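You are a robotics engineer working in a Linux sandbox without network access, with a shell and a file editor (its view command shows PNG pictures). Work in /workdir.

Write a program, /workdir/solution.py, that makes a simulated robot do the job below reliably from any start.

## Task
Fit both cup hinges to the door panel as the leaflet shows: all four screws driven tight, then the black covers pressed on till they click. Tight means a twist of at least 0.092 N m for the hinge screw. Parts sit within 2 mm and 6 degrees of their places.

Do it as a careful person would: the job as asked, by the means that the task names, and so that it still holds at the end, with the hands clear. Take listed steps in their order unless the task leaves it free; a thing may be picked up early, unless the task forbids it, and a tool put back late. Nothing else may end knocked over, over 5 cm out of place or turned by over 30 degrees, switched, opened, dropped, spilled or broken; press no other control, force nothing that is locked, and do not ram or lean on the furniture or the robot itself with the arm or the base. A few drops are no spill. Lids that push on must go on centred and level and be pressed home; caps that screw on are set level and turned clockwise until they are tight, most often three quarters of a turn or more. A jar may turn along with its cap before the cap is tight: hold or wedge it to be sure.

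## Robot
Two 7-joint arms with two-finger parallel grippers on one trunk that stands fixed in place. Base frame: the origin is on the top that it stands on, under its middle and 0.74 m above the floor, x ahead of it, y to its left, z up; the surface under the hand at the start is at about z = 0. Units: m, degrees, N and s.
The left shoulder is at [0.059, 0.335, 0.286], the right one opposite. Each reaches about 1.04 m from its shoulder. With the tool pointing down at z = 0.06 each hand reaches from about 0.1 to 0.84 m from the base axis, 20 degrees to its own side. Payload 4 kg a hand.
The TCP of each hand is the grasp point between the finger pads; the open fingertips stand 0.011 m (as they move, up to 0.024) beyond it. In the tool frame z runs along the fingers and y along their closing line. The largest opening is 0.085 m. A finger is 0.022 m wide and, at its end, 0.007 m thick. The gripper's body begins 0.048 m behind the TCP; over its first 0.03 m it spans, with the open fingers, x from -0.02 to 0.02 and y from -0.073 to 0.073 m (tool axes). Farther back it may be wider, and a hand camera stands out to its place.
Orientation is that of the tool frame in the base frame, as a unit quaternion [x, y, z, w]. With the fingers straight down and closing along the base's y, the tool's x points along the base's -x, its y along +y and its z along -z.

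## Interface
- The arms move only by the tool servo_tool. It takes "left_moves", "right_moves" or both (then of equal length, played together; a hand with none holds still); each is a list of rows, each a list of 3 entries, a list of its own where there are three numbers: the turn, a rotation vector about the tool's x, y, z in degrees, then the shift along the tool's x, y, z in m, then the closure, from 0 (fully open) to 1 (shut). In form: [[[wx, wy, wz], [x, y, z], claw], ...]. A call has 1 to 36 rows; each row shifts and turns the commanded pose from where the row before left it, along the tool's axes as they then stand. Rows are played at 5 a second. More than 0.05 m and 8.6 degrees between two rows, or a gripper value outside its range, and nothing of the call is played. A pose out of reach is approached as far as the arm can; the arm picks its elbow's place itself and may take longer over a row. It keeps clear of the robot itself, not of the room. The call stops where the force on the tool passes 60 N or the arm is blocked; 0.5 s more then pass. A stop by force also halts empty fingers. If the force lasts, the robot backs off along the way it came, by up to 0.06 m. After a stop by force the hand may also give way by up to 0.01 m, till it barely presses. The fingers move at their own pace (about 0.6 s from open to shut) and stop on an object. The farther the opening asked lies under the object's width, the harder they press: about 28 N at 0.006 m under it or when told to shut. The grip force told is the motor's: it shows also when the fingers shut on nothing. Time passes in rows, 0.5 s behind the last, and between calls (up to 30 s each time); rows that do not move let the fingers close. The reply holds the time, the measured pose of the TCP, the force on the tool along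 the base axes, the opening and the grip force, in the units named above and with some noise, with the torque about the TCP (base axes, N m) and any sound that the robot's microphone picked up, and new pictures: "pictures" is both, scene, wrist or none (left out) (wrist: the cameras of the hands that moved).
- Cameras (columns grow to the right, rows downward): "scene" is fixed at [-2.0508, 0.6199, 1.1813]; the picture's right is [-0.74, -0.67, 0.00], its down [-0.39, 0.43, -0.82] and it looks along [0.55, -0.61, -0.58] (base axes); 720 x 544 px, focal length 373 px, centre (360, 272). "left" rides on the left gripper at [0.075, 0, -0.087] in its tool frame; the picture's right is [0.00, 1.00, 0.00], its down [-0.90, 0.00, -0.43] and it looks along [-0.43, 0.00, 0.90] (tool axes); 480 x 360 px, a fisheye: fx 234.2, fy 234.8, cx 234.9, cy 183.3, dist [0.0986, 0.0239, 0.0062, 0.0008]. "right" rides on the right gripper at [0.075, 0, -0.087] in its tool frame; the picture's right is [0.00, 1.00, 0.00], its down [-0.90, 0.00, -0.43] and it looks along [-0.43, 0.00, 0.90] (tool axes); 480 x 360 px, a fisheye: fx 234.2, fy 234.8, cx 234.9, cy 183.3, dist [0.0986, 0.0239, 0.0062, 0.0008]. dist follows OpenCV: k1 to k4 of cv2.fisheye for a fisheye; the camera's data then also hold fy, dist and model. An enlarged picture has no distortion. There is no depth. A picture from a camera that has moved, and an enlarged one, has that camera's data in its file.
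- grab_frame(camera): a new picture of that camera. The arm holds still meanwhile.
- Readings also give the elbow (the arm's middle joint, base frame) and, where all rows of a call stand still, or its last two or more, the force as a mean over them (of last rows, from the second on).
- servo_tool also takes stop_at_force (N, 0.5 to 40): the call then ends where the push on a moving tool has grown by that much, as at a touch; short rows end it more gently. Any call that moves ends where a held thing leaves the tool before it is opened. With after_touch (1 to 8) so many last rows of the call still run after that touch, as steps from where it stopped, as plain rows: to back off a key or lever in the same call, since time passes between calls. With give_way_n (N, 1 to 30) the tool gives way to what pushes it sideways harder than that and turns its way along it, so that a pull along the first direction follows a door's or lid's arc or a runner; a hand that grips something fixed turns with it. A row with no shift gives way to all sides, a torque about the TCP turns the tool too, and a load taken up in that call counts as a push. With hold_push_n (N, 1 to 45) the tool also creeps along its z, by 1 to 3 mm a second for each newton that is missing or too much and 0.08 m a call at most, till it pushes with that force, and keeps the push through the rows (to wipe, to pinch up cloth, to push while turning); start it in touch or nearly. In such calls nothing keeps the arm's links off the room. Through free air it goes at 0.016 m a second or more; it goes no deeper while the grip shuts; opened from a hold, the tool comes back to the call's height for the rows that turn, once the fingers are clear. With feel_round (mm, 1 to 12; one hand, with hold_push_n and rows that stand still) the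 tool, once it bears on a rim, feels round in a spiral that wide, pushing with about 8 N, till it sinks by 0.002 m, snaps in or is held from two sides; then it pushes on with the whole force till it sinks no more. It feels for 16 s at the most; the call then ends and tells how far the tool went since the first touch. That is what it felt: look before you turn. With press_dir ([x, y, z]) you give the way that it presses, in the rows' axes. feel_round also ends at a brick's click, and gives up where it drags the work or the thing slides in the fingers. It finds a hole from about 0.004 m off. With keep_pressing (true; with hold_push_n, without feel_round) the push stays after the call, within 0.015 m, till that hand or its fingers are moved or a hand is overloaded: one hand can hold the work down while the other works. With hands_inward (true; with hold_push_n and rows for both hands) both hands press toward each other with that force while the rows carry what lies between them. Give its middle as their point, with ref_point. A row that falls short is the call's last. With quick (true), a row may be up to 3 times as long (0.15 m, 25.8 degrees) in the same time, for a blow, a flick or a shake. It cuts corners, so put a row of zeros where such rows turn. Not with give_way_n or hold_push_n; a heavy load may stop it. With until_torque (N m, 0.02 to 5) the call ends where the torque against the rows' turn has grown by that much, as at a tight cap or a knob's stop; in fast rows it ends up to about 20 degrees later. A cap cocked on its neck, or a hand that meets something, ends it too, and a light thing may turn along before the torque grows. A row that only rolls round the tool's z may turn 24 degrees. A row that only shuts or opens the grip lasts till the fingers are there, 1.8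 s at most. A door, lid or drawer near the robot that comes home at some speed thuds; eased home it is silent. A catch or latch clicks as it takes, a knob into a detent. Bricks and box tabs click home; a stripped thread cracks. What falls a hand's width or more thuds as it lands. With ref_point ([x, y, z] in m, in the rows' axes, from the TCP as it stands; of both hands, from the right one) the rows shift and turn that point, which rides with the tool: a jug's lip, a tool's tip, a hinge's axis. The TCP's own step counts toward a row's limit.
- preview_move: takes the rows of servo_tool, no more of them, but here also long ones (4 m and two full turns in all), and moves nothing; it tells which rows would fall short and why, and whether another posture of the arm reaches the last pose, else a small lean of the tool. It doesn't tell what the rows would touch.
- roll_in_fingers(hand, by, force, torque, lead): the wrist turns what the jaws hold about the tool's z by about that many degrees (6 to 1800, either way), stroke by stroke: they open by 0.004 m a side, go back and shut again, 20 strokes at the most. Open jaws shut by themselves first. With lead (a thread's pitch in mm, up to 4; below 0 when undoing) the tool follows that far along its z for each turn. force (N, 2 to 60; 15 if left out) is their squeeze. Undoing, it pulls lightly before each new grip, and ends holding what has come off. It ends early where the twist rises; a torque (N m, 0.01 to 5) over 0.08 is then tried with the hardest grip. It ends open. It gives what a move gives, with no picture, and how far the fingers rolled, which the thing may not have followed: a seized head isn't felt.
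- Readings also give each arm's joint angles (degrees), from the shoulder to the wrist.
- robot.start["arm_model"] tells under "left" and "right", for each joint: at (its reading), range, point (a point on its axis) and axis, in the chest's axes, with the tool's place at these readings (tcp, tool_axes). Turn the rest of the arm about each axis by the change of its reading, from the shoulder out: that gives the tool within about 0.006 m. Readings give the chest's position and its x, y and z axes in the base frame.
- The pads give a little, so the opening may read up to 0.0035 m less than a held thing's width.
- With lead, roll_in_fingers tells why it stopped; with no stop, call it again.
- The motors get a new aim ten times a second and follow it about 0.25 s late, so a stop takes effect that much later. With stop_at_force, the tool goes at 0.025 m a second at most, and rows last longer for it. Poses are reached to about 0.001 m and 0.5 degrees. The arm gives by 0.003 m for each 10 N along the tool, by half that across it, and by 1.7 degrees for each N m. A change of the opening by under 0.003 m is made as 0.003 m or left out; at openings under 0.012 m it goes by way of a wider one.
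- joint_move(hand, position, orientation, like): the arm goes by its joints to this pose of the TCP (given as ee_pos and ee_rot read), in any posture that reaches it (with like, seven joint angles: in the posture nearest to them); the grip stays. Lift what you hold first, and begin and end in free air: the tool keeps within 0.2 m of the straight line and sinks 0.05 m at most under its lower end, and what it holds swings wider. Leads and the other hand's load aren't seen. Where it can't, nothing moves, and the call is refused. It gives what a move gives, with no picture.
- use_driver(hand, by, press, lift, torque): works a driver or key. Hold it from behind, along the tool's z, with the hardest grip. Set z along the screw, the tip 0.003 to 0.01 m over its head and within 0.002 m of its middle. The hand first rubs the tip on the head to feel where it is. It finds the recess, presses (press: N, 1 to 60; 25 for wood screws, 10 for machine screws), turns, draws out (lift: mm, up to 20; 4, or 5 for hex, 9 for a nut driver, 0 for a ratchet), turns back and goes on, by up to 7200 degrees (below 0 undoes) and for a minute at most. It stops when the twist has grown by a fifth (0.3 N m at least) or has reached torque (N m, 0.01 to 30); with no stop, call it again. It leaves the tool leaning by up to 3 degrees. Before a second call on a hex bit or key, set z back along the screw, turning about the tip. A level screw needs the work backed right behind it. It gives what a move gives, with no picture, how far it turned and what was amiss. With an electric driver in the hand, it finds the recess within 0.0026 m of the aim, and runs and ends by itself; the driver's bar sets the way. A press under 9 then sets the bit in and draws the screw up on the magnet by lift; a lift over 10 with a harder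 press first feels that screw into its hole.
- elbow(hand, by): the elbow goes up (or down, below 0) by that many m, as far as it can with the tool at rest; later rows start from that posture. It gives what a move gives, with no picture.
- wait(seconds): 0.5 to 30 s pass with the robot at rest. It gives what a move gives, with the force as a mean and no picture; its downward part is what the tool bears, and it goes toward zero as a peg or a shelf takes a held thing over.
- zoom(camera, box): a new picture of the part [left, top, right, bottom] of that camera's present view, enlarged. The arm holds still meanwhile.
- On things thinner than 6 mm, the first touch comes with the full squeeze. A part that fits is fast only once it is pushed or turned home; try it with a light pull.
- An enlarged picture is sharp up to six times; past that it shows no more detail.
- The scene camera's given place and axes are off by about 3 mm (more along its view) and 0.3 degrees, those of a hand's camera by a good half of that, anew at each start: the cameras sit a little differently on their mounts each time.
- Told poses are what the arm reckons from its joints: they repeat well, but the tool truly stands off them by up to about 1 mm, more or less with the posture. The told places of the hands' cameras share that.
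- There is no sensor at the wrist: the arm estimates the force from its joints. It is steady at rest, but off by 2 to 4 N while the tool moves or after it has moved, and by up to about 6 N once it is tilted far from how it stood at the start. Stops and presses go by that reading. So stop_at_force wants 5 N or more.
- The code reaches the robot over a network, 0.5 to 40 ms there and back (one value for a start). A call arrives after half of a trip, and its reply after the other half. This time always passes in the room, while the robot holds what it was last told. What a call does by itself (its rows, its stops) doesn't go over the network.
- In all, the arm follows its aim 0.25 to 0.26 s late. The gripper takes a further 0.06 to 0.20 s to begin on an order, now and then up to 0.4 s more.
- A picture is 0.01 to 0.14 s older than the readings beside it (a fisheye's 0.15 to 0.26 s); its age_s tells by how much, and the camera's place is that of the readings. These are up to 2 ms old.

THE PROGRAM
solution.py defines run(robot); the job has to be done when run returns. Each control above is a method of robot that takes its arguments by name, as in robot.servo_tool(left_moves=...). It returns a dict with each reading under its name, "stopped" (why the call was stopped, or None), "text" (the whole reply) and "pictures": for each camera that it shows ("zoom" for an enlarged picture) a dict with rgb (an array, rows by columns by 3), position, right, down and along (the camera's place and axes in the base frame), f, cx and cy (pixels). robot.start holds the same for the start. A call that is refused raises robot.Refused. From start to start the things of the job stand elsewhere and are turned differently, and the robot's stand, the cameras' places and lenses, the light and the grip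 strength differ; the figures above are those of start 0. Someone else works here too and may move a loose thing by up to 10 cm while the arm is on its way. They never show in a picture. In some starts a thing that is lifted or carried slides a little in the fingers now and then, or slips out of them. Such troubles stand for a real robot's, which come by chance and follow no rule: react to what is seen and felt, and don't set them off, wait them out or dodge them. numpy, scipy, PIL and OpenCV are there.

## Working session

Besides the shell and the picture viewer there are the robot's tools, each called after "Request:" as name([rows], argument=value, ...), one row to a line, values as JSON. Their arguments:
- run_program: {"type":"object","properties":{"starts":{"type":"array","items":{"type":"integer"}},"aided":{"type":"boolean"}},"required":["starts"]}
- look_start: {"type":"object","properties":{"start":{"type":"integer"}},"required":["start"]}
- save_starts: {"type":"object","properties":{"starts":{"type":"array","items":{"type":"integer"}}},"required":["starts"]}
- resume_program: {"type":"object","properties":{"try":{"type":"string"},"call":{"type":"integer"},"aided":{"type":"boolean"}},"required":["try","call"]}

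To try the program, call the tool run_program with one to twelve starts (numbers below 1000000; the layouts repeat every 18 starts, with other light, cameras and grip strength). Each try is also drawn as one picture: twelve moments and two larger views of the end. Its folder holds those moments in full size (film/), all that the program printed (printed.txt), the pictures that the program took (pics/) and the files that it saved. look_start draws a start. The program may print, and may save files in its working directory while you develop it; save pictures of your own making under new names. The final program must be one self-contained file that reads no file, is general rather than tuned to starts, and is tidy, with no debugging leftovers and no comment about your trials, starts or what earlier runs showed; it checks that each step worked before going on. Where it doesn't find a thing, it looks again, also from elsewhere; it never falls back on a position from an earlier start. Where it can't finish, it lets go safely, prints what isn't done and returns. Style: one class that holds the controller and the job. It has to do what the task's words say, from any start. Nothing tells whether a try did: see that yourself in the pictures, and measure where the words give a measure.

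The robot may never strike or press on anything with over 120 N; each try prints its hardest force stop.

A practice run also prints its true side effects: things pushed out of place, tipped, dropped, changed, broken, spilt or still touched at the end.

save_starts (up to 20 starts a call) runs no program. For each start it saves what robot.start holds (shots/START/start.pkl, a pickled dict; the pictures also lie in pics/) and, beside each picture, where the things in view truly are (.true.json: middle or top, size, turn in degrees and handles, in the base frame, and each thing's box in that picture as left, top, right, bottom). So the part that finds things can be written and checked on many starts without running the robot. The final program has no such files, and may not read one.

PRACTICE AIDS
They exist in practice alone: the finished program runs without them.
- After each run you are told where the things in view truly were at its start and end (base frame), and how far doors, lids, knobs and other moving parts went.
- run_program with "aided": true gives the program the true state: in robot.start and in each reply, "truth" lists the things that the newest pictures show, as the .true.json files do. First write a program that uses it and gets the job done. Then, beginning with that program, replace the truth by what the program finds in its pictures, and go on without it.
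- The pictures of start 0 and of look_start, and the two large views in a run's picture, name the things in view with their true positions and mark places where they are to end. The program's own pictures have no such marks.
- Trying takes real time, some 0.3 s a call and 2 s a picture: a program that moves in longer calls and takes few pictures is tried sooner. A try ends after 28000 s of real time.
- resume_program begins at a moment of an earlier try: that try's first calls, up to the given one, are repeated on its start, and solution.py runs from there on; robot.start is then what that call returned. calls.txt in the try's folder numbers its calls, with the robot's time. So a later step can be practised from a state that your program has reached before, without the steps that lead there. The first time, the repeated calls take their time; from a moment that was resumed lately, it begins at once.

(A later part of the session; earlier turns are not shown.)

```bash
cd /workdir && grep -n "#" solution.py | cut -c1-170 | head -120; echo ----; grep -n -i "start [0-9]\|run [0-9]\|trial\|earlier\|debug\|TODO" solution.py | head; echo ----; grep -n "^class \|^def " solution.py | cut -c1-120
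```

```text
16:TIME_LIMIT = 5000  # seconds, after which no further step is begun
28:# ---------------------------------------------------------------- geometry
117:# ---------------------------------------------------------------- arm model
168:# ---------------------------------------------------------------- pictures
204:# ---------------------------------------------------------------- shapes (sizes in mm)
333:# A loose thing has its frame at rest on a support. It is searched for in a level over that support,
334:# with a grain and in turns; a picture of its size shows it, and from an agreement of sure on it counts.
366:# Until it is screwed down, a hinge hangs on its flange and leans in the cup.
388:# ---------------------------------------------------------------- matching models to pictures
694:# ---------------------------------------------------------------- room to move
823:# ---------------------------------------------------------------- ways to hold the parts
841:# A part is approached from and lifted to its hover. In the fingers it is looked at in its details
842:# (point, size); it may have slid down by its play, swung between the pads, and moved with its freedom.
871:# A fallen hinge lies flat on one of two sides, or with one of its ends up on something.
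905:# Offsets that are tried in turn. A screw may sit deeper between the pads than the camera can tell,
906:# and a cover only goes on within about a millimetre of its place.
911:# ---------------------------------------------------------------- the robot at its job
938:    # ------------------------------------------------------------ readings and what is known
1027:    # ------------------------------------------------------------ moving
1048:            return self.slide(frames[-1], 6 * MM, **options)  # it was only something that the fingertips pressed on
1164:    # ------------------------------------------------------------ seeing
1192:            self.slide(turned(tool, 20 * SIDE[self.hand]))  # for another light and background
1419:        frame = shifted(frame, (raised - frame)[:3, 3] * 0.4 * (abs(raised[2, 3]) < 3 * MM))  # depth shows poorly
1466:    # ------------------------------------------------------------ taking and setting down
1712:    # ------------------------------------------------------------ the steps of the job
1773:        self.dead_ends.append(self.tool())  # another try is to come from another side
----
----
19:class Item(SimpleNamespace):
24:class Trouble(Exception):
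30:def unit(v):
34:def wrap(angle):
38:def heading(v):
42:def direction(angle):
46:def placed(position=(0, 0, 0), yaw=0.0, pitch=0.0, roll=0.0):
54:def inverse(frame):
58:def apply(frame, points):
62:def shifted(frame, shift):
69:def turned(frame, yaw):
74:def difference(first, second):
80:def alike(first, second, distance, angle):
85:def between(first, second, step, turn=7.5):
95:def tool_frames(poses):
110:def tool_pose(frame):
119:def arm_model(start, hand):
131:def forward(arm, joints):
150:def follow(arm, joints, frames):
170:def lens_pixels(lens, slopes):
179:def project(view, points):
184:def told_camera(picture):
190:def as_view(picture, frame, in_front=()):
206:def rectangle(length, width, x=0.0, y=0.0):
210:def circle(diameter, x=0.0, y=0.0, corners=32):
215:def at_height(outline, z):
219:def solid(*layers):
230:def prism(outline, low, top):
234:def loop(corners, normal=UP, weight=1.0):
240:def line(outline, z, weight=1.0):
245:def sheet(width, foot, top, normal=UP):
251:def hollow(length, width, depth, wall, chamfer):
262:def thread(diameter, low, top, pitch, weight):
271:def facets(diameter, low, top, weight):
278:def shape(spacing, *pieces, boxes=(), name='', share=0.7, **traits):
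293:def lying(model, pitch, middle, **traits):
301:def extents(*ranges):
306:def room(*ranges):
311:def pad_end(opening):
317:def fingers(millimetres):
390:def edge_field(rgb, blur):
404:def edges_of(view, blur):
410:def hidden(points, eye, bodies):
422:def outline(model, frame, view, others=()):
434:def doubled(steps, weights):
440:def sample(image, pixels):
445:def in_picture(view, pixels):
451:def agreement(model, frame, views, blur, others=(), share=0.7):
470:def refine(model, frame, views, freedom='xyZ', axes=np.eye(4), others=(), blurs=(3, 1.5), share=0.7):
494:def flatten(view, plane, reach, step):
504:def scan(model, frames, view, plane, reach, step, count):
535:def best_fit(fits):
539:def best_guess(model, guesses, views, freedom, blurs=(3, 1.5), **options):
550:def bottom(model, frame):
554:def on_end(frame):
558:def footing(model, frame):
563:def sightings(model, point, yaw, view, reach, step, count):
569:def match(model, frame, view, reach):
576:def all_round(model, frame, score, view):
585:def match_askew(model, frame, view):
601:def likeliest_side(model, sides, frame, foot, view):
612:def same_place(model, frame, other, place):
617:def joined(parts, middle, reach):
628:def grid(reach, step):
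633:def sweep(model, frames, views, reach):
649:def orange_handle(frame, views, reach):
664:def glitter(view, frame):
672:def leaning_screw(model, mouth, view):
681:def specks(view, centre, reach, step=0.5 * MM):
696:def hand_spheres(opening):
707:def load_spheres(model, hold):
714:def carried(frames, spheres):
720:def link_spheres(shoulder, elbow, wrist):
727:def boxes_of(things):
732:def gaps(spheres, boxes, margin):
744:def screened(point, eye, boxes, margin):
751:def strain(arm, frames, spheres, boxes):
771:def path(centre, start, goal, height, bend, haste, count):
787:def route(arm, joints, start, goal, spheres, boxes):
825:def grasp(model, point, yaw, pitch, spot, width, opening, cost, final=True):
832:def low_spot(depth, pitch, width, aside=0):
862:def fallen_hinge(pitch, face):
876:def cover_grasps(model, breadth):
885:def turning_grasps(model):
892:def fallen_cover(pitch, breadth, righted, favour):
913:class HingeFitter:
1912:def run(robot):
```

```bash
cd /workdir && for s in 184 185 186 187 188 189 190 191 192 193 194 195; do echo "== $s"; cat runs/053_start$s/printed.txt | cut -c1-140 | sort | uniq -c | sort -rn | head -8; done; echo; echo "== 201"; cat runs/055_start201/printed.txt | cut -c1-160 | head -30
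```

```text
== 184
== 185
== 186
      1 Trying to set the left screw of the left hinge: the screw slipped out of the fingers.
== 187
      1 Trying to set the left screw of the left hinge: the screw did not go in.
      1 Trying to set the left screw of the left hinge: no way to take the screw was found.
== 188
== 189
      1 Trying to set the right screw of the right hinge: the screw slipped out of the fingers.
      1 Trying to set the right screw of the right hinge: the fingers did not get hold of the screw.
      1 Trying to fit the left hinge: the hinge did not go in.
== 190
      3 Trying to set the left screw of the left hinge: the screw did not go in.
      2 Trying to set the left screw of the left hinge: the screw slipped out of the fingers.
      1 Trying to set the right screw of the left hinge: the screw slipped out of the fingers.
      1 Trying to set the right screw of the left hinge: the fingers did not get hold of the screw.
== 191
== 192
      3 Trying to set the left screw of the left hinge: the panel is not where it was seen.
      2 Trying to set the left screw of the left hinge: the screw slipped out of the fingers.
      1 Trying to set the left screw of the left hinge: the screw did not go in.
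      1 Trying to put the load aside: the screw slipped out of the fingers.
== 193
      1 Trying to press the cover on the right hinge: the cover slipped out of the fingers.
      1 Trying to press the cover on the left hinge: no way to take the cover was found.
== 194
== 195
      4 Trying to set the right screw of the right hinge: the screw did not go in.
      3 Trying to set the right screw of the left hinge: the screw did not go in.
      1 Trying to set the left screw of the left hinge: the screw did not go in.
      1 Trying to set the left screw of the left hinge: no way to take the screw was found.
      1 Trying to press the cover on the right hinge: the cover slipped out of the fingers.
      1 Trying to fit the right hinge: the hinge did not go in.
      1 Trying to fit the left hinge: the hinge did not go in.

== 201
Trying to fit the left hinge: the hinge did not sit well in the fingers.
Trying to set the right screw of the left hinge: the screw slipped out of the fingers.
Trying to set the left screw of the left hinge: no loose screw was found.
Trying to set the left screw of the left hinge: no loose screw was found.
Trying to press the cover on the left hinge: the cover slipped out of the fingers.
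sim 2675.4 real 3577 calls [1511, 598]
```

```bash
cd /workdir && ls runs/055_start201 | head; wc -l runs/055_start201/log.txt; grep -n -i "trouble\|Trying\|search\|slipped" runs/055_start201/log.txt | cut -c1-170 | head -40; cat lg.sh
```

```text
calls.txt
film
film.png
fits.pk
log.txt
pics
printed.txt
solution.py
views.pk
1976 runs/055_start201/log.txt
144: 193.4 c112  !! TROUBLE in fit_hinge : the hinge did not sit well in the fingers
387: 500.2 c297  !! TROUBLE in travel : the screw slipped out of the fingers
390: 500.2 c297  >>> search l
515: 644.5 c373  >>> search r
606: 745.8 c431  >>> search l
677: 854.3 c486  >>> search l
720: 932.7 c528  >>> search r
766:1005.8 c571  !! TROUBLE in fetch : no loose screw was found
781:1012.6 c575  >>> search l
824:1067.7 c611  >>> search l
870:1145.1 c654  >>> search r
922:1234.0 c703  >>> search r
972:1307.0 c747  >>> search l
1021:1386.5 c789  >>> search r
1072:1460.0 c833  >>> search l
1117:1521.2 c870  >>> search l
1162:1583.7 c911  >>> search l
1206:1644.8 c948  >>> search l
1256:1720.3 c992  >>> search r
1300:1778.2 c1029 !! TROUBLE in fetch : no loose screw was found
1303:1778.2 c1029 >>> search r
1351:1856.9 c1073 >>> search l
1397:1917.6 c1110 >>> search l
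1892:2561.5 c1444 !! TROUBLE in feel : the cover slipped out of the fingers
1895:2561.5 c1444 >>> search l
#!/bin/bash
# lg.sh RUN [from] [to] : condensed log
f=$(ls -d /workdir/runs/$1*|head -1)/log.txt
grep -v -E 'thing SCREW.* 0\.0[0-9] ' $f | grep -v -e 'thing PANEL' -e 'thing LEAF' -e 'thing RACK' -e 'thing SCREW_B' -e 'thing BLOCK' -e 'thing DRIVER' -e ' view ' -e 'look_at' -e ' choose ' -e '> release' -e '> locate' -e 'refine PANEL' -e 'sweep' -e '> park' -e '\* elbow' -e '> fetch' -e '> bring' -e '> take' -e '> withdraw' -e '\* servo_tool stop:  heard: None' -e ' text ' | awk -v a=${2:-0} -v b=${3:-99999} '$1>=a && $1<=b' | sed -e 's/stopped in row/row/; s/the force on the tool changed by as much as was asked; the//; s/heard: None//; s/turned None//; s/  */ /g; s/ from (.*//; s/ T \[.*//; s/\* servo_tool stop: row . of .*(/* (/' | cut -c1-${W:-170}
```

```bash
cd /workdir && sed -n 1164,1466p solution.py
```

```text
    # ------------------------------------------------------------ seeing

    def camera(self):
        return self.tool() @ self.mount[self.hand]

    def overview(self):
        """The upper part of the hand camera's picture, where the fingers are not in the way."""
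        picture = self.call('grab_frame', camera=self.hand)['pictures'][self.hand]
        return as_view({**picture, 'rgb': picture['rgb'][:205]}, self.camera(), self.in_hand())

    def closeup(self, point, size, in_front=None):
        """An enlarged picture that reaches by size to all sides of a point."""
        local, lens = apply(inverse(self.camera()), point), self.lens[self.hand]
        pixels = lens_pixels(lens, (local[:2] + circle(2 * size, corners=4)) / local[2])
        corners = np.clip([pixels.min(0), pixels.max(0)], 0, lens.rgb.shape[1::-1])
        picture = self.call('zoom', camera=self.hand, box=[int(value) for value in corners.flat])['pictures']['zoom']
        return as_view(picture, self.camera(), self.pads() + self.in_hand() if in_front is None else in_front)

    def calibrate(self):
        """Finds how far the camera sits off its told place, from where it shows the open pads."""
        for _ in range(4):
            tool, model = self.tool(), fingers(round(self.reading('opening') / MM, 1))
            views = [self.closeup(apply(tool, (0.011, side * 0.0455, -0.007)), 0.02, ()) for side in (-1, 1)]
            shifts = (grid((8, 8, 8), 1) * [1, 0.7, 1.4] * MM) @ tool[:3, :3].T
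            frame, score = best_guess(model, shifted(tool, shifts), views, 'xyz', (5, 2, 1), axes=tool)
            if score > 0.2:
                self.mount[self.hand] = inverse(frame) @ self.camera()
                return
            self.slide(turned(tool, 20 * SIDE[self.hand]))  # for another light and background

    def look_at(self, point, distances, slant, yaws, leans=(0, 12, -12, 25, -25, 40)):
        """Brings a camera to one of the distances from a point, which it then sees at a slant
        from the fingers' direction. Of the leans of its sight line, small ones are preferred."""
        ray, options, boxes = np.array([-np.sin(np.radians(slant)), 0, np.cos(np.radians(slant))]), [], self.obstacles()
        sights, screens = list(product(distances, yaws, leans)), self.screens()
        for hand in (self.hand,) if self.load else HANDS:
            eye, spheres = self.mount[hand][:3, 3], self.spheres(hand)
            frames = np.array([tool_frames([*point, yaw, slant + lean]) @ placed(-eye - distance * ray)
                               for distance, yaw, lean in sights])
            costs = strain(self.arms[hand], frames[:, None], spheres + [0, 0, 0, 0.015], boxes)
            options += [Item(hand=hand, stops=[(frame, spheres, boxes)],
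                             cost=cost + (lean / 20) ** 2 + 3 * (distance / distances[0] - 1)
                             + 3 * screened(point + UP * 5 * MM, apply(frame, eye), screens, 2 * MM))
                        for frame, cost, (distance, _, lean) in zip(frames, costs, sights) if cost < np.inf]
        option = self.plan(options)
        if option is None:
            raise Trouble('no camera can be brought over the place')
        self.use(option.hand)
        self.travel(option.stops[0][0])

    def look_over(self, point):
        self.look_at(np.array([*point[:2], 0]), (0.41, 0.46, 0.58), 8, range(0, 360, 90))
        if not self.load:
            self.grip(0.085)
        return self.overview()

    def find(self, model, spots, level, step, sure):
        """Looks down on one spot after another until a large thing shows. Gives its frame and the views."""
        views = []
        for spot in spots:
            views.append(self.look_over(spot))
            centre = np.array([*spot[:2], 0])
            guesses = scan(model, [placed(centre, yaw) for yaw in range(-60, 61, 4)], views[-1],
                           placed(centre + UP * level), 0.25, step, 4)
            frame, score = best_fit(refine(model, guess, views[-1:], blurs=(2, 1)) for guess in guesses)
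            if score > sure:
                return frame, views
        raise Trouble(f'the {model.name} was not found')

    def find_panel(self, spots):
        frame, views = self.find(PANEL, spots, PANEL_TOP, 3 * MM, 0.38 if self.panel or self.setbacks else 0.48)
        self.panel = self.panel or self.add(PANEL, frame)
        self.move_panel(frame)
        return views

    def find_furnishings(self, views):
        """Finds what stands round the panel, and frees the room that was unseen until then."""
        centre = self.panel.frame[:3, 3]
        leaflets = [placed(centre + (0.17, 0, 0), yaw, 36.2) for yaw in (-4, 0, 4)]
        fits = {LEAFLET: sweep(LEAFLET, leaflets, views, (0.1, 0.15, 0)),
                RACK: sweep(RACK, [placed(centre + (0.03, -0.43, 0))], views, (0.12, 0.12, 0)),
                SCREW_BLOCK: sweep(SCREW_BLOCK, [placed(centre - (0.19, 0, 0))], views, (0.07, 0.12, 0)),
                DRIVER: orange_handle(placed(centre + (0.05, 0.22, 0)) @ DRIVER.rest, views, 0.15)}
        if min(score for _, score in fits.values()) < 0.11:
            raise Trouble('not all that stands round the panel was found')
        things = {model: self.add(model, frame) for model, (frame, _) in fits.items()}
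        self.driver = things[DRIVER]
        self.block = self.add(BLOCK, footing(DRIVER, self.driver.frame))
        both = joined([(BLOCK, np.eye(4)), (DRIVER, DRIVER.rest)], UP * 0.1, 1)
        guesses = shifted(self.block.frame, grid((0.02, 0.02, 0), 2 * MM))
        self.move_block(best_guess(both, guesses, views, 'xy', (2, 1), share=0)[0])
        self.add(HAND_TOOLS, self.block.frame)
        self.wall.frame = placed((things[LEAFLET].frame[0, 3] + 0.19, 0, 0))
        self.unseen.frame = placed((0, things[RACK].frame[1, 3] - 0.1, 0))

    def tiles(self, point):
        """Enlarged pictures that cover the table round a point, with their middles."""
        centres = [np.array([*point[:2] + shift, 0]) for shift in (*rectangle(0.16, 0.16), np.zeros(2))]
        return [(self.closeup(centre, 0.105), centre) for centre in centres]

    def supports(self, model, point, eye, doubt=0.0):
        """Where a part may rest, on a cover, the panel or the table, that is seen at a point."""
        def foot(height):
            return eye + (point - eye) * (eye[2] - height - model.level) / (eye[2] - point[2]) - UP * model.level

        feet = []
        for thing in self.loose(COVER) * (model is SCREW) + [self.panel]:
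            corner = thing.model.boxes[0][1]
            spot = foot(thing.frame[2, 3] + corner[2])
            outside = (np.abs(apply(inverse(thing.frame), spot)) - corner)[:2].max()
            feet += [spot] * bool(outside <= doubt)
            if outside <= -doubt:
                return feet
        return feet + [foot(0)]

    def on_rim(self, point, margin):
        """Whether a point is at an edge of the panel or at one of its cups."""
        local = apply(inverse(self.panel.frame), point)[:2]
        return (abs((np.abs(local) - PANEL.boxes[0][1][:2]).max()) < margin
                or min(np.linalg.norm(local - cup.seat[:2, 3]) for cup in self.cups) < 0.026 + margin)

    def in_bore(self, point):
        """Whether a point is over one of the panel's cups or holes."""
        bores = [((self.panel.frame @ cup.seat)[:3, 3], 0.02) for cup in self.cups]
        bores += [(self.mouth(hole), 4.5 * MM) for hole in self.holes]
        return any(np.linalg.norm((point - centre)[:2]) < radius for centre, radius in bores)

    def twins(self, model, frame):
        """The known loose parts of a kind that are where the frame puts one."""
        return [thing for thing in self.loose(model) if same_place(model, frame, thing.model, thing.frame)]

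    def is_fitted(self, model, frame):
        """Whether a sighting is of a part that is fitted already."""
        return any(thing.model.name == model.name and same_place(model, frame, thing.model, thing.frame)
                   for thing in self.fitted())

    def note(self, model, frame, score, doubtful, eye, screens, margin):
        """Keeps a sighting of a loose part, unless something known stands there."""
        point = footing(model, frame)[:3, 3] + UP * model.level
        if (screened(point, eye, boxes_of(screens), margin) or self.is_fitted(model, frame)
                or not -0.07 < point[0] < self.wall.frame[0, 3]):
            return
        refuted = sum(kind is model and same_place(model, frame, kind, place) for kind, place in self.mirages)
        score *= 0.6 ** (doubtful + refuted)
        certain, twins = score > 0.14 and not (doubtful and model is SCREW), self.twins(model, frame)
        if not twins:
            self.add(model, frame, score, certain)
        elif score > twins[0].score:
            vars(twins[0]).update(model=model, frame=frame, score=score, certain=certain)

    def find_parts(self, tiles, hinges, covers):
        """Notes the hinges and covers, of the given models, and the screws that the tiles show."""
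        screens = [thing for thing in self.things if thing is not self.panel
                   and not any(thing in self.loose(model) for model in (HINGE, COVER, SCREW))]
        for models in (hinges, covers):
            wanted = 2 - sum(thing.model is models[0] for thing in self.fitted())
            for model, (view, centre) in product(models * (wanted > 0), tiles):
                eye = view.frame[:3, 3]
                for guess in sightings(model, centre, 0, view, 0.1, MM, 5):
                    point = footing(model, guess)[:3, 3]
                    guess = shifted(guess, self.supports(model, point + UP * model.level, eye)[0] - point)
                    frame, score = all_round(model, *refine(model, guess, [view], blurs=(2, 1), share=1), view)
                    doubtful = model in ON_FLANKS or self.on_rim(footing(model, frame)[:3, 3], 0.01)
                    if score > 0.14:
                        self.note(model, frame, score if score > 0.24 else score / 2, doubtful, eye, screens, -2 * MM)
            for thing in sorted(self.loose(models[0]), key=self.promise, reverse=True)[wanted:]:
                self.things.remove(thing)
            screens += self.loose(HINGE)
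        for view, centre in tiles:
            eye = view.frame[:3, 3]
            for point, strength in specks(view, centre + UP * SCREW.level, 0.12):
                foot = self.supports(SCREW, point, eye)[0]
                doubtful = self.on_rim(foot, 0.01) or screened(point, eye, boxes_of(self.loose(COVER)), 4 * MM)
                if not self.in_bore(foot):
                    self.note(SCREW, placed(foot) @ SCREW.rest, strength, doubtful, eye, screens, 2 * MM)

    def survey_spots(self):
        y, shake = self.panel.frame[1, 3], self.dice.uniform(-0.02, 0.02, 2) * min(self.setbacks, 2)
        return [shake + spot for spot in ((0.42, y + 0.11), (0.12, y + 0.11), (0.12, y - 0.21), (0.42, y - 0.21))]

    def survey(self):
        views, tiles = self.find_panel([(0.36, y) for y in (0.15, 0.5, -0.2, 0.7, -0.5)]), []
        x, y = self.panel.frame[:2, 3]
        views.append(self.look_over((min(x + 0.05, 0.42), y + 0.24)))
        for spot in self.survey_spots():
            views.append(self.look_over(spot))
            tiles += self.tiles(spot)
        views.append(self.look_over((min(x + 0.03, 0.42), y - 0.4)))
        self.move_panel(refine(PANEL, self.panel.frame, views, blurs=(2, 1), share=0)[0])
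        self.find_furnishings(views)
        self.find_parts(tiles, [HINGE], [COVER])

    def search(self, spots):
        """Looks for loose parts round the spots, from well over whatever may stand there."""
        if self.tool()[2, 3] < 0.15:
            self.feel(0.05)
        tiles = []
        for spot in spots:
            self.look_over(spot)
            tiles += self.tiles(spot)
        self.find_parts(tiles, HINGES, [COVER, *ON_FLANKS])

    def match_screw(self, middle, view):
        """The frame and agreement of a loose screw. It lies on something, leans in a free hole,
        or has come to stand on one of its ends."""
        feet = self.supports(SCREW, middle, view.frame[:3, 3], 0.01)
        fits = [match(SCREW, placed(foot) @ SCREW.rest, view, 0.017) for foot in feet]
        upright = [match(model, placed(foot) @ model.rest, view, 0.017) for foot in feet for model in UPRIGHT_SCREWS]
        fits += [(frame, 0.85 * score) for frame, score in upright if score > 0.24 and not self.in_bore(frame[:3, 3])]
        fits += [leaning_screw(model, self.mouth(hole), view) for hole in self.holes for model in LEANING_SCREWS
                 if hole.cup.hinge and not hole.screw and np.linalg.norm(self.mouth(hole) - middle) < 0.02]
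        return best_fit((frame, score * (glitter(view, frame) > 0.04)) for frame, score in fits)

    def locate(self, thing):
        """Takes a close look at a loose part. Tells whether it shows. If not, it is forgotten,
        unless the last close look showed it: then it may just be hidden from here."""
        model, middle = thing.model, apply(thing.frame, thing.model.middle)
        view, frame = self.closeup(middle, model.size), thing.frame
        if model in COVERS:
            foot = self.supports(model, middle, view.frame[:3, 3])[0]
            model, frame = likeliest_side(model, COVERS, frame, foot, view)
        frame, score = self.match_screw(middle, view) if model is SCREW else match_askew(model, frame, view)
        if score > model.sure and not self.is_fitted(model, frame):
            for twin in set(self.twins(model, frame)) - {thing}:
                self.things.remove(twin)
            vars(thing).update(model=model, frame=frame, score=1.0, certain=True, examined=True)
            return True
        if thing.examined:
            thing.misses, thing.examined = thing.misses + 1, False
            self.dead_ends.append(self.tool())
            return False
        self.mirages.append((thing.model, thing.frame))
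        if thing.certain:
            self.miss(thing, middle)
        else:
            self.things.remove(thing)
        return False

    def locate_driver(self):
        """Takes a close look at the driver's top from over it. Tells whether it is there."""
        view = self.closeup(apply(self.driver.frame, UP * 0.19), DRIVER.size)
        frame, score = match(DRIVER, self.driver.frame, view, 0.02)
        there = score > DRIVER.sure and orange_handle(frame, [view], 0)[1] > 0.15
        if not there:
            frame, _ = orange_handle(self.driver.frame, [self.look_over(self.driver.frame[:3, 3])], 0.13)
        self.move_block(footing(DRIVER, frame))
        return there

    def locate_panel(self, seat):
        """Corrects the panel's place from a close look at one of its seats."""
        point, parts = seat[:3, 3], [(PANEL, np.eye(4))] + [(thing.model, thing.seat) for thing in self.fitted()]
        wide, near = [self.closeup(apply(self.panel.frame, point), size) for size in (0.09, 0.035)]
        around, shifts = joined(parts, point, 0.12), grid((0.012, 0.012, 0), 1.5 * MM) - UP * self.panel.frame[2, 3]
        frame, _ = best_guess(around, shifted(self.panel.frame, shifts), [wide], 'xyZ', share=0)
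        raised, _ = refine(around, frame, [wide], 'xyzZ', blurs=(2, 1, 1), share=0)
        frame = shifted(frame, (raised - frame)[:3, 3] * 0.4 * (abs(raised[2, 3]) < 3 * MM))  # depth shows poorly
        frame, score = refine(joined(parts, point, 0.036), frame, [near], 'xyZ', share=0.4)
        if score < 0.25:
            self.find_panel([self.panel.frame[:2, 3] + shift for shift in ((0, 0), (0, 0.1), (0, -0.1))])
            raise Trouble('the panel is not where it was seen')
        self.move_panel(frame)

    def locate_load(self):
        """Finds how the held thing sits in the fingers. Tells whether it is still held well."""
        load, model, tool = self.load, self.load.thing.model, self.tool()
        views = [self.closeup(apply(tool @ load.hold, point), size, self.pads()) for point, size in model.details]
        axes, spot = placed(yaw=tool_pose(tool)[3]), load.grasp.spot

        def swung(hold, angle):
            return tool @ placed(spot, pitch=angle) @ shifted(hold, -spot)

        sinkings = np.outer(np.linspace(-0.4, 1, 71) * model.play, UP)
        slides = (grid((model.swing * 0.22 * MM, 0, 0), 1.5 * MM)[:, None] - sinkings).reshape(-1, 3)
        guesses = np.vstack([shifted(swung(load.taken, angle), apply(axes, slides))
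                             for angle in range(-model.swing, model.swing + 1, 7)])
        options = dict(views=views, freedom=model.freedom, blurs=(5, 3, 1.5), axes=axes, share=0)
        frame, score = best_fit([best_guess(model, guesses, **options), refine(model, tool @ load.hold, **options)])
        frame, score = best_fit([(frame, score)] + [refine(model, swung(inverse(tool) @ frame, angle), **options)
                                                    for angle in (-4, -2, 2, 4) if 'Y' in model.freedom])
        if score < model.sure:
            return False
        load.hold = inverse(tool) @ frame
        now, at_first = inverse(load.hold) @ placed(spot), inverse(load.taken) @ placed(spot)
        return alike(now, at_first, 0.6 * model.play + MM, max(model.swing, 8))

    def locate_screw(self, hole):
        """Tells whether a screw shows in a hole, and notes how deep it is in."""
        seat = self.flange(hole.cup, hole.y)
        mouth, depths = self.panel.frame @ seat, np.arange(-1.5, 11 if hole.driven else 1.5, 0.5) * MM
        view = self.closeup(apply(mouth, UP * 8 * MM), 0.018)
        frame, score = best_guess(SCREW, shifted(mouth @ STANDING, -np.outer(depths, UP)), [view], 'xy',
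                                  others=[(thing.model, thing.frame) for thing in (self.panel, hole.cup.hinge)])
        _, bare = best_guess(BARE_HOLE, shifted(mouth, grid((1.5 * MM, 1.5 * MM, 0), 0.5 * MM)), [view], 'xy')
        found = inverse(mouth) @ frame
        if score > max(0.12, 0.65 * bare) and np.linalg.norm(found[:2, 3]) < 2.5 * MM:
            hole.screw = hole.screw or self.add(SCREW, frame)
            self.fix(hole.screw, seat @ found)
        elif hole.screw:
            self.miss(hole.screw, frame[:3, 3])
            hole.screw = None
        return hole.screw is not None

    # ------------------------------------------------------------ taking and setting down
```

```bash
cd /workdir && W=200 ./lg.sh 055_start201 470 700 | head -60; echo ...; sed -n 1397,1470p runs/055_start201/log.txt | cut -c1-190
```

```text
 470.8 c282 at l (268.8 -126.2 55.9|60 17) J [36, 45, -31, 103, 13, 29, 51]
 470.8 c283 fit v64 match SCREW (246.5 -166.9 4.4|-166.6 79.0 0.0) 0.22
 470.8 c283 fit v64 match joined (246.3 -166.7 14.4|-2.2 0.0 0.0) 0.14
 470.8 c283 fit v64 match joined (247.0 -166.7 2.1|177.3 0.0 180.0) 0.16
 470.8 c283 glitter 0.400
 486.5 c287 at l (246.5 -167.1 55.2|14 -0) J [61, 47, -14, 87, 14, 48, 86]
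 486.5 c288 fit v65 match SCREW (246.6 -166.8 4.4|-169.9 79.0 0.0) 0.20
 486.5 c288 fit v65 match joined (237.3 -168.8 14.4|-3.0 0.0 0.0) 0.15
 486.5 c288 fit v65 match joined (248.9 -165.9 2.1|-174.6 0.0 -180.0) 0.13
 486.5 c288 glitter 0.124
 490.8 c290 feel False (246.7 -166.7 27.4|10 -0) F [-1.1, -0.7, 0.6] load None
 493.3 c292 shut to 0.0087 (246.9 -166.9 25.0|10 -0)
 495.0 c293 hold True (0.3 0.0 20.6|-0.0 -79.0 180.0) off (-0.2 -0.0 0.4|0.0 0.0 0.0) open 0.0087 grip 27.8
 495.0 c293 >>> set_down l
 499.1 c296 * servo_tool stop: row 12 (left hand): the held thing left the tool; the commanded pose is now the (362.0 78.3 79.7|94 1) F [-0.7, -0.2, 0.2]
 500.2 c297 !! TROUBLE in travel : the screw slipped out of the fingers
 500.2 c297 > stand_screw l the right screw of the left hinge
 500.2 c297 >>> search l
 503.7 c298 feel False (361.9 78.8 129.4|94 1) F [-0.6, 1.0, 0.3] load None
 511.6 c301 at l (362.6 14.9 311.7|-90 8) J [72, 24, 36, 79, -8, 86, -128]
 513.3 c308 >>>> find_parts l
 513.3 c308 thing HINGE (480.4 139.7 6.4|-9.2 3.0 0.0) 1.0 fitted
 513.3 c308 thing HINGE (454.7 -28.3 6.4|-8.7 3.0 -0.0) 1.0 fitted
 513.3 c308 thing COVER (80.4 76.5 0.0|13.4 0.0 0.0) 0.33 
 513.3 c308 thing COVER (201.2 -223.4 0.0|-33.8 0.0 0.0) 0.55 
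 513.3 c308 thing SCREW (441.7 -49.5 32.2|-8.7 0.0 0.0) 1.0 fitted
 513.3 c308 thing SCREW (447.9 -4.1 32.2|-8.7 0.0 0.0) 1.0 fitted
 513.3 c308 thing SCREW (146.0 156.9 4.4|0.0 79.0 0.0) 0.27 
 513.3 c308 thing SCREW (352.7 33.2 22.3|0.0 79.0 0.0) 0.11 ? 
 529.7 c311 at l (263.7 629.5 350.8|-125 0) J [-19, 7, 43, 92, -5, 82, 7]
 533.4 c313 * joint_move stop: (262.9 629.4 349.5|-125 -0) F [-1.3, 0.6, 0.3]
 543.4 c316 at r (183.6 156.8 60.8|0 17) J [50, 50, -28, 86, 7, 53, 106]
 543.4 c317 fit v72 match SCREW (141.0 155.4 4.4|-94.9 79.0 0.0) 0.20
 543.4 c317 fit v72 match joined (139.6 156.5 14.4|-4.4 0.0 0.0) 0.14
 543.4 c317 fit v72 match joined (140.0 157.2 2.1|-177.8 0.0 -180.0) 0.18
 543.4 c317 glitter 0.603
 555.5 c320 at r (262.5 -630.6 349.9|125 0) J [-29, 7, 32, 92, -4, 82, 6]
 570.9 c326 at l (139.9 140.2 51.6|-95 62) J [54, 74, -47, 100, 36, 96, 147]
 570.9 c327 fit v73 match SCREW (139.4 155.8 4.4|-95.6 79.0 0.0) 0.21
 570.9 c327 fit v73 match joined (139.3 150.7 14.4|-5.4 0.0 0.0) 0.07
 570.9 c327 fit v73 match joined (139.6 162.1 2.1|178.0 0.0 180.0) 0.10
 570.9 c327 glitter 0.265
 575.2 c329 feel False (138.2 140.4 24.1|-96 62) F [-2.1, 1.1, 2.2] load None
 579.0 c332 shut to 0.0087 (138.3 140.5 21.5|-95 62)
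 580.7 c333 hold True (-8.0 0.0 21.5|180.0 -17.0 180.0) off (-0.1 0.0 0.1|0.0 0.0 0.0) open 0.0087 grip 27.0
 587.4 c336 at l (465.7 85.5 76.7|21 -17) J [28, 37, -18, 109, 46, 37, 79]
 587.4 c337 fit v74 best_guess SCREW (478.7 90.5 57.9|20.7 0.0 0.3) 0.28 from 
 587.4 c337 fit v74 refine SCREW (478.7 90.5 57.9|20.7 0.0 0.3) 0.28
 587.4 c337 hold True (-7.9 0.0 22.0|180.0 -17.0 -179.7) off (-0.1 0.0 -0.5|0.0 -0.0 0.3) open 0.0087 grip 28.0
 587.4 c339 fit v76 best_guess joined (391.1 68.9 0.0|-9.6 0.0 0.0) 0.46 from 
 587.4 c339 fit v76 refine joined (391.5 69.2 -0.4|-9.5 0.0 0.0) 0.44
 587.4 c339 fit v76 refine joined (392.4 67.9 -0.2|-8.6 0.0 0.0) 0.59
 591.8 c341 feel False (455.8 114.8 55.2|21 -17) F [-2.8, -0.9, 0.3] load (468.8 119.8 36.4|20.9 0.0 0.4)
 596.4 c345 hover True (455.7 114.7 54.6|21 -17) F [-1.8, -1.3, 0.2] load (468.8 119.5 35.8|20.8 0.0 -0.2)
 599.0 c346 * servo_tool stop: row 10 (left hand): (455.7 114.3 50.2|21 -17) F [-3.0, 0.1, 1.0]
 600.1 c347 feel True (455.8 114.3 50.3|21 -17) F [-2.6, 0.1, 0.6] load (468.9 119.2 31.5|20.8 -0.0 -0.0)
 604.9 c352 fit v78 best_guess joined (391.3 69.1 0.0|-9.6 0.0 0.0) 0.38 from 
 604.9 c352 fit v78 refine joined (392.4 70.1 -1.0|-9.5 0.0 0.0) 0.38
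 604.9 c352 fit v78 refine joined (392.5 68.3 -0.4|-8.9 0.0 0.0) 0.39
 604.9 c353 fit v79 best_guess SCREW (468.1 119.2 31.9|-9.4 0.0 0.0) 0.26 from 
...
1917.6 c1110 >>> search l
1923.3 c1111    feel False (147.2 48.6 104.6|0 16) F [-0.2, 1.1, -0.3] load None
1923.3 c1111 >>>> look_at l
1925.6 c1112    * elbow stop:  heard: None turned None (147.1 48.6 104.5|0 16) F [1.8, 0.7, 0.1] T [0.07, 0.02, 0.11] open 0.0851
1925.6 c1112    choose 74 finite 74 -> ('left', np.float64(0.63), ['(382.4 189.5 311.2|-180 8)']) 0.1s
1931.7 c1114    at l (383.8 189.7 310.2|-180 8) J [30, 2, 4, 105, 4, 67, -27]
1931.7 c1120 >>>> look_at l
1931.7 c1120    choose 85 finite 85 -> ('left', np.float64(0.99), ['(148.5 189.5 317.5|-180 -4)']) 0.3s
1935.4 c1122    at l (148.7 190.1 317.2|-180 -4) J [40, -18, -7, 119, -5, 82, -46]
1935.4 c1128 >>>> look_at l
1935.4 c1128    choose 92 finite 92 -> ('left', np.float64(0.78), ['(144.6 -66.7 311.2|90 8)']) 0.2s
1939.6 c1130    at l (143.9 -67.3 311.2|90 8) J [55, 10, -26, 96, 3, 67, 9]
1939.6 c1136 >>>> look_at l
1939.6 c1136    choose 76 finite 76 -> ('left', np.float64(0.85), ['(444.6 -66.7 311.2|90 8)']) 0.0s
1943.6 c1138    at l (443.8 -67.0 311.8|90 8) J [35, 31, -15, 66, 2, 79, 43]
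1943.6 c1144 >>>> find_parts l
1943.6 c1144     thing PANEL (392.5 68.3 -0.4|-8.9 0.0 0.0) 1.0  
1943.6 c1144     thing DRIVER (430.4 281.2 6.0|0.0 0.0 0.0) 1.0  
1943.6 c1144     thing BLOCK (430.4 281.2 0.0|0.0 0.0 0.0) 1.0  
1943.6 c1144     thing HINGE (481.6 140.5 6.1|-9.4 3.0 -0.0) 1.0  fitted
1943.6 c1144     thing HINGE (455.4 -27.5 6.1|-8.8 3.0 -0.0) 1.0  fitted
1943.6 c1144     thing COVER (200.6 -223.3 0.0|-33.8 0.0 0.0) 0.59  
1943.6 c1144     thing SCREW (442.4 -48.7 31.9|-8.8 0.0 0.0) 1.0  fitted
1943.6 c1144     thing SCREW (448.7 -3.3 31.9|-8.8 0.0 0.0) 1.0  fitted
1943.6 c1144     thing SCREW (468.1 119.2 31.9|-9.4 0.0 0.0) 1.0  fitted
1943.6 c1144     thing COVER (81.9 77.5 -0.0|13.3 0.0 0.0) 0.6  
1943.6 c1144     thing SCREW (89.4 110.8 4.4|0.0 79.0 0.0) 0.01 ? 
1943.6 c1144     thing SCREW (351.4 37.8 22.0|0.0 79.0 0.0) 0.01 ? 
1943.6 c1144     thing SCREW (180.0 -243.8 4.4|0.0 79.0 0.0) 0.01 ? 
1943.6 c1144     thing SCREW (215.5 -191.3 4.4|0.0 79.0 0.0) 0.01 ? 
1943.6 c1144     thing SCREW (85.0 44.2 4.4|0.0 79.0 0.0) 0.01 ? 
1943.6 c1144     thing SCREW (105.9 49.8 4.4|0.0 79.0 0.0) 0.01 ? 
1943.6 c1144 >>> look_at l
1943.6 c1144    choose 315 finite 315 -> ('left', np.float64(0.75), ['(368.1 78.7 73.4|60 17)']) 0.1s
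1977.1 c1146    at l (368.8 77.7 72.8|60 17) J [7, 37, -27, 115, -2, 32, 93]
1977.1 c1146 >>> locate l 
1977.1 c1147    view 538 [('panel', 391, 68, 9, -99.0, 0), ('hinge', 483, 139, 44, -99.0, 3), ('hinge', 456, -28, 44, -99.0, 3), ('screw', 346, 34, 27, -130.0, 180), ('screw', 468, 119, 26, 
1977.1 c1147    fit v538 match SCREW (347.1 33.2 22.0|-20.0 79.0 0.0) 0.14 from (351.3 37.8 22.0|0.0 79.0 0.0)
1977.1 c1147    fit v538 match joined (345.0 33.9 32.0|-0.6 0.0 0.0) 0.24 from (345.3 37.8 32.0|0.0 0.0 0.0)
1977.1 c1147    fit v538 match joined (346.3 33.7 19.7|-175.2 0.0 -180.0) 0.42 from (345.3 37.8 19.7|180.0 0.0 180.0)
1977.1 c1147    glitter 0.047
1977.1 c1147    glitter 0.010
1977.1 c1147    choose 0 finite 0 -> None 0.0s
1977.1 c1147    choose 7073 finite 7073 -> ('left', np.float64(1.33), ['(347.1 33.2 72.9|160 0)', '(399.5 153.6 72.9|120 0)']) 0.2s
1977.1 c1147 >>> take l 
1995.8 c1152    at l (346.5 33.2 73.4|160 -0) J [58, 34, 18, 112, -16, 37, -10]
1995.8 c1152 >>>> locate l 
1995.8 c1153    view 539 [('panel', 391, 68, 9, -99.0, 0), ('hinge', 483, 139, 44, -99.0, 3), ('hinge', 456, -28, 44, -99.0, 3), ('screw', 346, 34, 27, -130.0, 180), ('screw', 468, 119, 26, 
1995.8 c1153    fit v539 match SCREW (348.3 33.3 22.0|-20.1 79.0 0.0) 0.16 from (347.9 35.1 22.0|0.0 79.0 0.0)
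1995.8 c1153    fit v539 match joined (351.3 31.5 32.0|-0.9 0.0 0.0) 0.12 from (341.9 35.1 32.0|0.0 0.0 0.0)
1995.8 c1153    fit v539 match joined (346.2 33.5 19.7|-177.8 0.0 180.0) 0.31 from (341.9 35.1 19.7|180.0 0.0 180.0)
1995.8 c1153    glitter 0.011
1995.8 c1153    glitter -0.011
1995.8 c1153 !! FALSE from locate
1995.8 c1153 !! FALSE from take
1995.8 c1153 >>> look_at l
1995.8 c1153    choose 314 finite 314 -> ('left', np.float64(0.61), ['(301.3 11.2 73.4|-150 17)']) 0.1s
2003.9 c1157    at l (300.4 10.6 73.0|-150 17) J [89, 37, 33, 115, -4, 33, -89]
2003.9 c1157 >>> locate l 
2003.9 c1158    view 540 [('panel', 391, 68, 9, -99.0, 0), ('hinge', 483, 139, 44, -99.0, 3), ('hinge', 456, -28, 44, -99.0, 3), ('screw', 346, 34, 27, -130.0, 180), ('screw', 468, 119, 26, 
2003.9 c1158    fit v540 match SCREW (347.2 33.8 22.0|10.8 79.0 -0.0) 0.13 from (347.4 35.3 22.0|0.0 79.0 0.0)
2003.9 c1158    fit v540 match joined (345.3 33.7 32.0|0.9 0.0 0.0) 0.25 from (341.4 35.3 32.0|0.0 0.0 0.0)
2003.9 c1158    fit v540 match joined (346.3 33.7 19.7|-178.7 0.0 180.0) 0.39 from (341.4 35.3 19.7|180.0 0.0 180.0)
2003.9 c1158    glitter 0.071
2003.9 c1158    glitter 0.121
2003.9 c1158    glitter 0.003
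2007.2 c1159    * elbow stop:  heard: None turned None (300.6 10.5 73.4|-150 17) F [-1.2, -0.9, -0.3] T [0.11, -0.32, 0.04] open 0.0184
2007.2 c1159    choose 24 finite 24 -> ('left', np.float64(1.97), ['(331.2 33.5 80.3|1 -17)', '(452.8 187.2 74.2|21 -17)']) 0.8s
2007.2 c1159 >>> shove l 
2007.2 c1159    choose 1008 finite 1008 -> ('left', np.float64(0.3), ['(345.3 33.7 83.1|140 0)']) 0.2s
2019.0 c1164    at l (344.7 32.6 83.3|140 -0) J [25, 36, -30, 110, 27, 41, -31]
2023.8 c1167    feel False (345.3 34.1 52.8|140 -0) F [0.1, 0.0, 1.2] load None
2028.1 c1169 >>> look_at l
2028.1 c1169    choose 316 finite 316 -> ('left', np.float64(0.6), ['(312.3 -15.7 87.0|-120 5)']) 0.1s
```

```bash
cd /workdir && cat tr.py | head -30; python tr.py 055_start201 screw 2>&1 | head -50
```

```text
# tr.py RUN name [a b]: changes of the truth for things whose name contains `name`
from lib import *
R=views(sys.argv[1]); last=None; a,b=(int(x) for x in (sys.argv[3:5] or (0,9999)))
for n,r in R.items():
    s=sorted((*[round(c*1000) for c in t['centre']],round(t['yaw']),t['tilt']) for t in r['truth'] if sys.argv[2] in t['name'] and 'yaw' in t)
    if s and s!=last and a<=n<=b: print(n,'c%d'%r['call'],r['ctx'][-1],*s)
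    last=s or last
1 c7 calibrate (131, 45, 4, -82, 78) (140, 162, 3, 138, 79) (253, -166, 3, 67, 79) (295, 269, 4, 50, 78) (350, 363, 15, 0, 0) (430, 282, 159, 0, 0)
3 c11 calibrate (131, 45, 4, -82, 78) (140, 162, 3, 138, 79) (253, -166, 3, 67, 79) (295, 269, 4, 50, 78) (430, 282, 159, 0, 0)
5 c15 find (131, 45, 4, -82, 78) (140, 162, 3, 138, 79) (253, -166, 3, 67, 79) (295, 269, 4, 50, 78) (350, 363, 15, 0, 0) (430, 282, 159, 0, 0)
13 c32 survey (195, 65, 8, -90, 0) (253, -166, 3, 67, 79) (295, 269, 4, 50, 78) (350, 363, 15, 0, 0) (430, 282, 159, 0, 0)
14 c33 survey (131, 45, 4, -82, 78) (140, 162, 3, 138, 79) (195, 65, 8, -90, 0) (253, -166, 3, 67, 79) (295, 269, 4, 50, 78) (350, 363, 15, 0, 0) (430, 282, 159, 0, 0)
16 c35 survey (140, 162, 3, 138, 79) (195, 65, 8, -90, 0) (253, -166, 3, 67, 79) (295, 269, 4, 50, 78) (350, 363, 15, 0, 0) (430, 282, 159, 0, 0)
19 c41 survey (140, 162, 3, 138, 79) (195, 65, 8, -90, 0) (253, -166, 3, 67, 79) (295, 269, 4, 50, 78)
20 c42 survey (195, 65, 8, -90, 0) (253, -166, 3, 67, 79) (295, 269, 4, 50, 78)
22 c44 survey (131, 45, 4, -82, 78) (195, 65, 8, -90, 0) (253, -166, 3, 67, 79) (295, 269, 4, 50, 78)
24 c46 survey (195, 65, 8, -90, 0) (253, -166, 3, 67, 79) (295, 269, 4, 50, 78)
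25 c49 survey (195, 65, 8, -90, 0) (253, -166, 3, 67, 79) (295, 269, 4, 50, 78) (430, 282, 159, 0, 0)
31 c61 survey (253, -166, 3, 67, 79) (295, 269, 4, 50, 78) (430, 282, 159, 0, 0)
33 c75 locate_load (195, 65, 8, -90, 0) (253, -166, 3, 67, 79) (295, 269, 4, 50, 78) (430, 282, 159, 0, 0)
37 c93 locate (195, 65, 8, -90, 0) (253, -166, 3, 67, 79) (295, 269, 4, 50, 78)
38 c101 locate_load (195, 65, 8, -90, 0) (253, -166, 3, 67, 79) (295, 269, 4, 50, 78) (350, 363, 15, 0, 0) (430, 282, 159, 0, 0)
39 c117 locate (195, 65, 8, -90, 0) (253, -166, 3, 67, 79) (295, 269, 4, 50, 78) (430, 282, 159, 0, 0)
40 c125 locate_load (195, 65, 8, -90, 0) (253, -166, 3, 67, 79) (295, 269, 4, 50, 78) (350, 363, 15, 0, 0) (430, 282, 159, 0, 0)
46 c175 locate (195, 65, 8, -90, 0) (253, -166, 3, 67, 79) (350, 363, 15, 0, 0) (395, 161, 21, 69, 79) (430, 282, 159, 0, 0)
48 c191 locate_load (195, 65, 8, -90, 0) (253, -166, 3, 67, 79) (435, -76, 50, 153, 4)
51 c207 locate_panel (195, 65, 8, -90, 0) (253, -166, 3, 67, 79) (441, -48, 25, 151, 0)
54 c214 locate (131, 45, 4, -82, 78) (195, 65, 8, -90, 0) (253, -166, 3, 67, 79) (350, 363, 15, 0, 0) (430, 282, 159, 0, 0) (441, -48, 25, 151, 0)
56 c240 locate (195, 65, 8, -90, 0) (253, -166, 3, 67, 79) (350, 363, 15, 0, 0) (393, 159, 21, 172, 79) (430, 282, 159, 0, 0) (441, -48, 25, 151, 0)
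58 c259 locate_load (195, 65, 8, -90, 0) (253, -166, 3, 67, 79) (350, 363, 15, 0, 0) (430, 282, 159, 0, 0) (441, -48, 25, 151, 0) (452, 26, 49, -170, 1)
61 c272 locate_panel (195, 65, 8, -90, 0) (253, -166, 3, 67, 79) (350, 363, 15, 0, 0) (430, 282, 159, 0, 0) (441, -49, 25, 151, 0) (448, -4, 26, -169, 0)
64 c283 locate (195, 65, 8, -90, 0) (253, -166, 3, 67, 79) (441, -49, 25, 151, 0)
66 c303 search (140, 162, 3, 138, 79) (195, 65, 8, -90, 0) (346, 34, 27, -129, 180) (430, 282, 159, 0, 0) (441, -49, 25, 151, 0)
68 c305 search (140, 162, 3, 138, 79) (195, 65, 8, -90, 0) (346, 34, 27, -129, 180) (430, 282, 159, 0, 0) (441, -49, 25, 151, 0) (448, -4, 26, -169, 0)
69 c306 search (140, 162, 3, 138, 79) (195, 65, 8, -90, 0) (430, 282, 159, 0, 0) (441, -49, 25, 151, 0)
71 c308 search (140, 162, 3, 138, 79) (195, 65, 8, -90, 0) (346, 34, 27, -129, 180) (430, 282, 159, 0, 0) (441, -49, 25, 151, 0) (448, -4, 26, -169, 0)
72 c317 locate (140, 162, 3, 138, 79) (195, 65, 8, -90, 0) (350, 363, 15, 0, 0) (430, 282, 159, 0, 0) (441, -49, 25, 151, 0)
74 c337 locate_load (195, 65, 8, -90, 0) (350, 363, 15, 0, 0) (430, 282, 159, 0, 0) (441, -49, 25, 151, 0) (478, 90, 52, -143, 2)
77 c351 locate_panel (195, 65, 8, -90, 0) (350, 363, 15, 0, 0) (430, 282, 159, 0, 0) (441, -49, 25, 151, 0) (468, 119, 26, -141, 0)
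80 c356 locate (195, 65, 8, -90, 0) (346, 34, 27, -130, 180) (350, 363, 15, 0, 0) (430, 282, 159, 0, 0) (441, -49, 25, 151, 0) (468, 119, 26, -141, 0)
81 c362 locate (195, 65, 8, -90, 0) (441, -49, 25, 151, 0) (468, 119, 26, -141, 0)
82 c373 locate (195, 65, 8, -90, 0) (350, 363, 15, 0, 0) (430, 282, 159, 0, 0) (441, -49, 25, 151, 0) (468, 119, 26, -141, 0)
83 c380 search (195, 65, 8, -90, 0) (350, 363, 15, 0, 0) (430, 282, 159, 0, 0) (441, -49, 25, 151, 0) (448, -4, 26, -169, 0) (468, 119, 26, -141, 0)
84 c381 search (195, 65, 8, -90, 0) (346, 34, 27, -130, 180) (350, 363, 15, 0, 0) (430, 282, 159, 0, 0) (441, -49, 25, 151, 0) (448, -4, 26, -169, 0) (468, 119, 26, -141, 0)
85 c382 search (195, 65, 8, -90, 0) (350, 363, 15, 0, 0) (430, 282, 159, 0, 0) (441, -49, 25, 151, 0) (448, -4, 26, -169, 0) (468, 119, 26, -141, 0)
89 c389 search (195, 65, 8, -90, 0) (350, 363, 15, 0, 0) (430, 282, 159, 0, 0) (468, 119, 26, -141, 0)
101 c405 search (346, 34, 27, -130, 180) (441, -49, 25, 151, 0) (448, -4, 26, -169, 0) (468, 119, 26, -141, 0)
107 c413 locate (195, 65, 8, -90, 0) (346, 34, 27, -130, 180) (430, 282, 159, 0, 0) (441, -49, 25, 151, 0) (448, -4, 26, -169, 0) (468, 119, 26, -141, 0)
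108 c416 locate (195, 65, 8, -90, 0) (346, 34, 27, -130, 180) (350, 363, 15, 0, 0) (430, 282, 159, 0, 0) (441, -49, 25, 151, 0) (448, -4, 26, -169, 0) (468, 119, 26, -141, 0)
109 c426 locate (195, 65, 8, -90, 0) (346, 34, 27, -130, 180) (441, -49, 25, 151, 0) (448, -4, 26, -169, 0) (468, 119, 26, -141, 0)
111 c436 search (195, 65, 8, -90, 0) (346, 34, 27, -130, 180) (350, 363, 15, 0, 0) (430, 282, 159, 0, 0) (441, -49, 25, 151, 0) (448, -4, 26, -169, 0) (468, 119, 26, -141, 0)
123 c452 search (195, 65, 8, -90, 0) (346, 34, 27, -130, 180) (441, -49, 25, 151, 0) (448, -4, 26, -169, 0) (468, 119, 26, -141, 0)
129 c460 search (346, 34, 27, -130, 180) (430, 282, 159, 0, 0) (441, -49, 25, 151, 0) (448, -4, 26, -169, 0) (468, 119, 26, -141, 0)
135 c468 locate (195, 65, 8, -90, 0) (346, 34, 27, -130, 180) (350, 363, 15, 0, 0) (430, 282, 159, 0, 0) (441, -49, 25, 151, 0) (448, -4, 26, -169, 0) (468, 119, 26, -141, 0)
137 c486 locate (195, 65, 8, -90, 0) (346, 34, 27, -130, 180) (441, -49, 25, 151, 0) (448, -4, 26, -169, 0) (468, 119, 26, -141, 0)
138 c491 search (195, 65, 8, -90, 0) (346, 34, 27, -130, 180) (350, 363, 15, 0, 0) (430, 282, 159, 0, 0) (441, -49, 25, 151, 0) (448, -4, 26, -169, 0) (468, 119, 26, -141, 0)
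150 c507 search (195, 65, 8, -90, 0) (346, 34, 27, -130, 180) (441, -49, 25, 151, 0) (448, -4, 26, -169, 0) (468, 119, 26, -141, 0)
```

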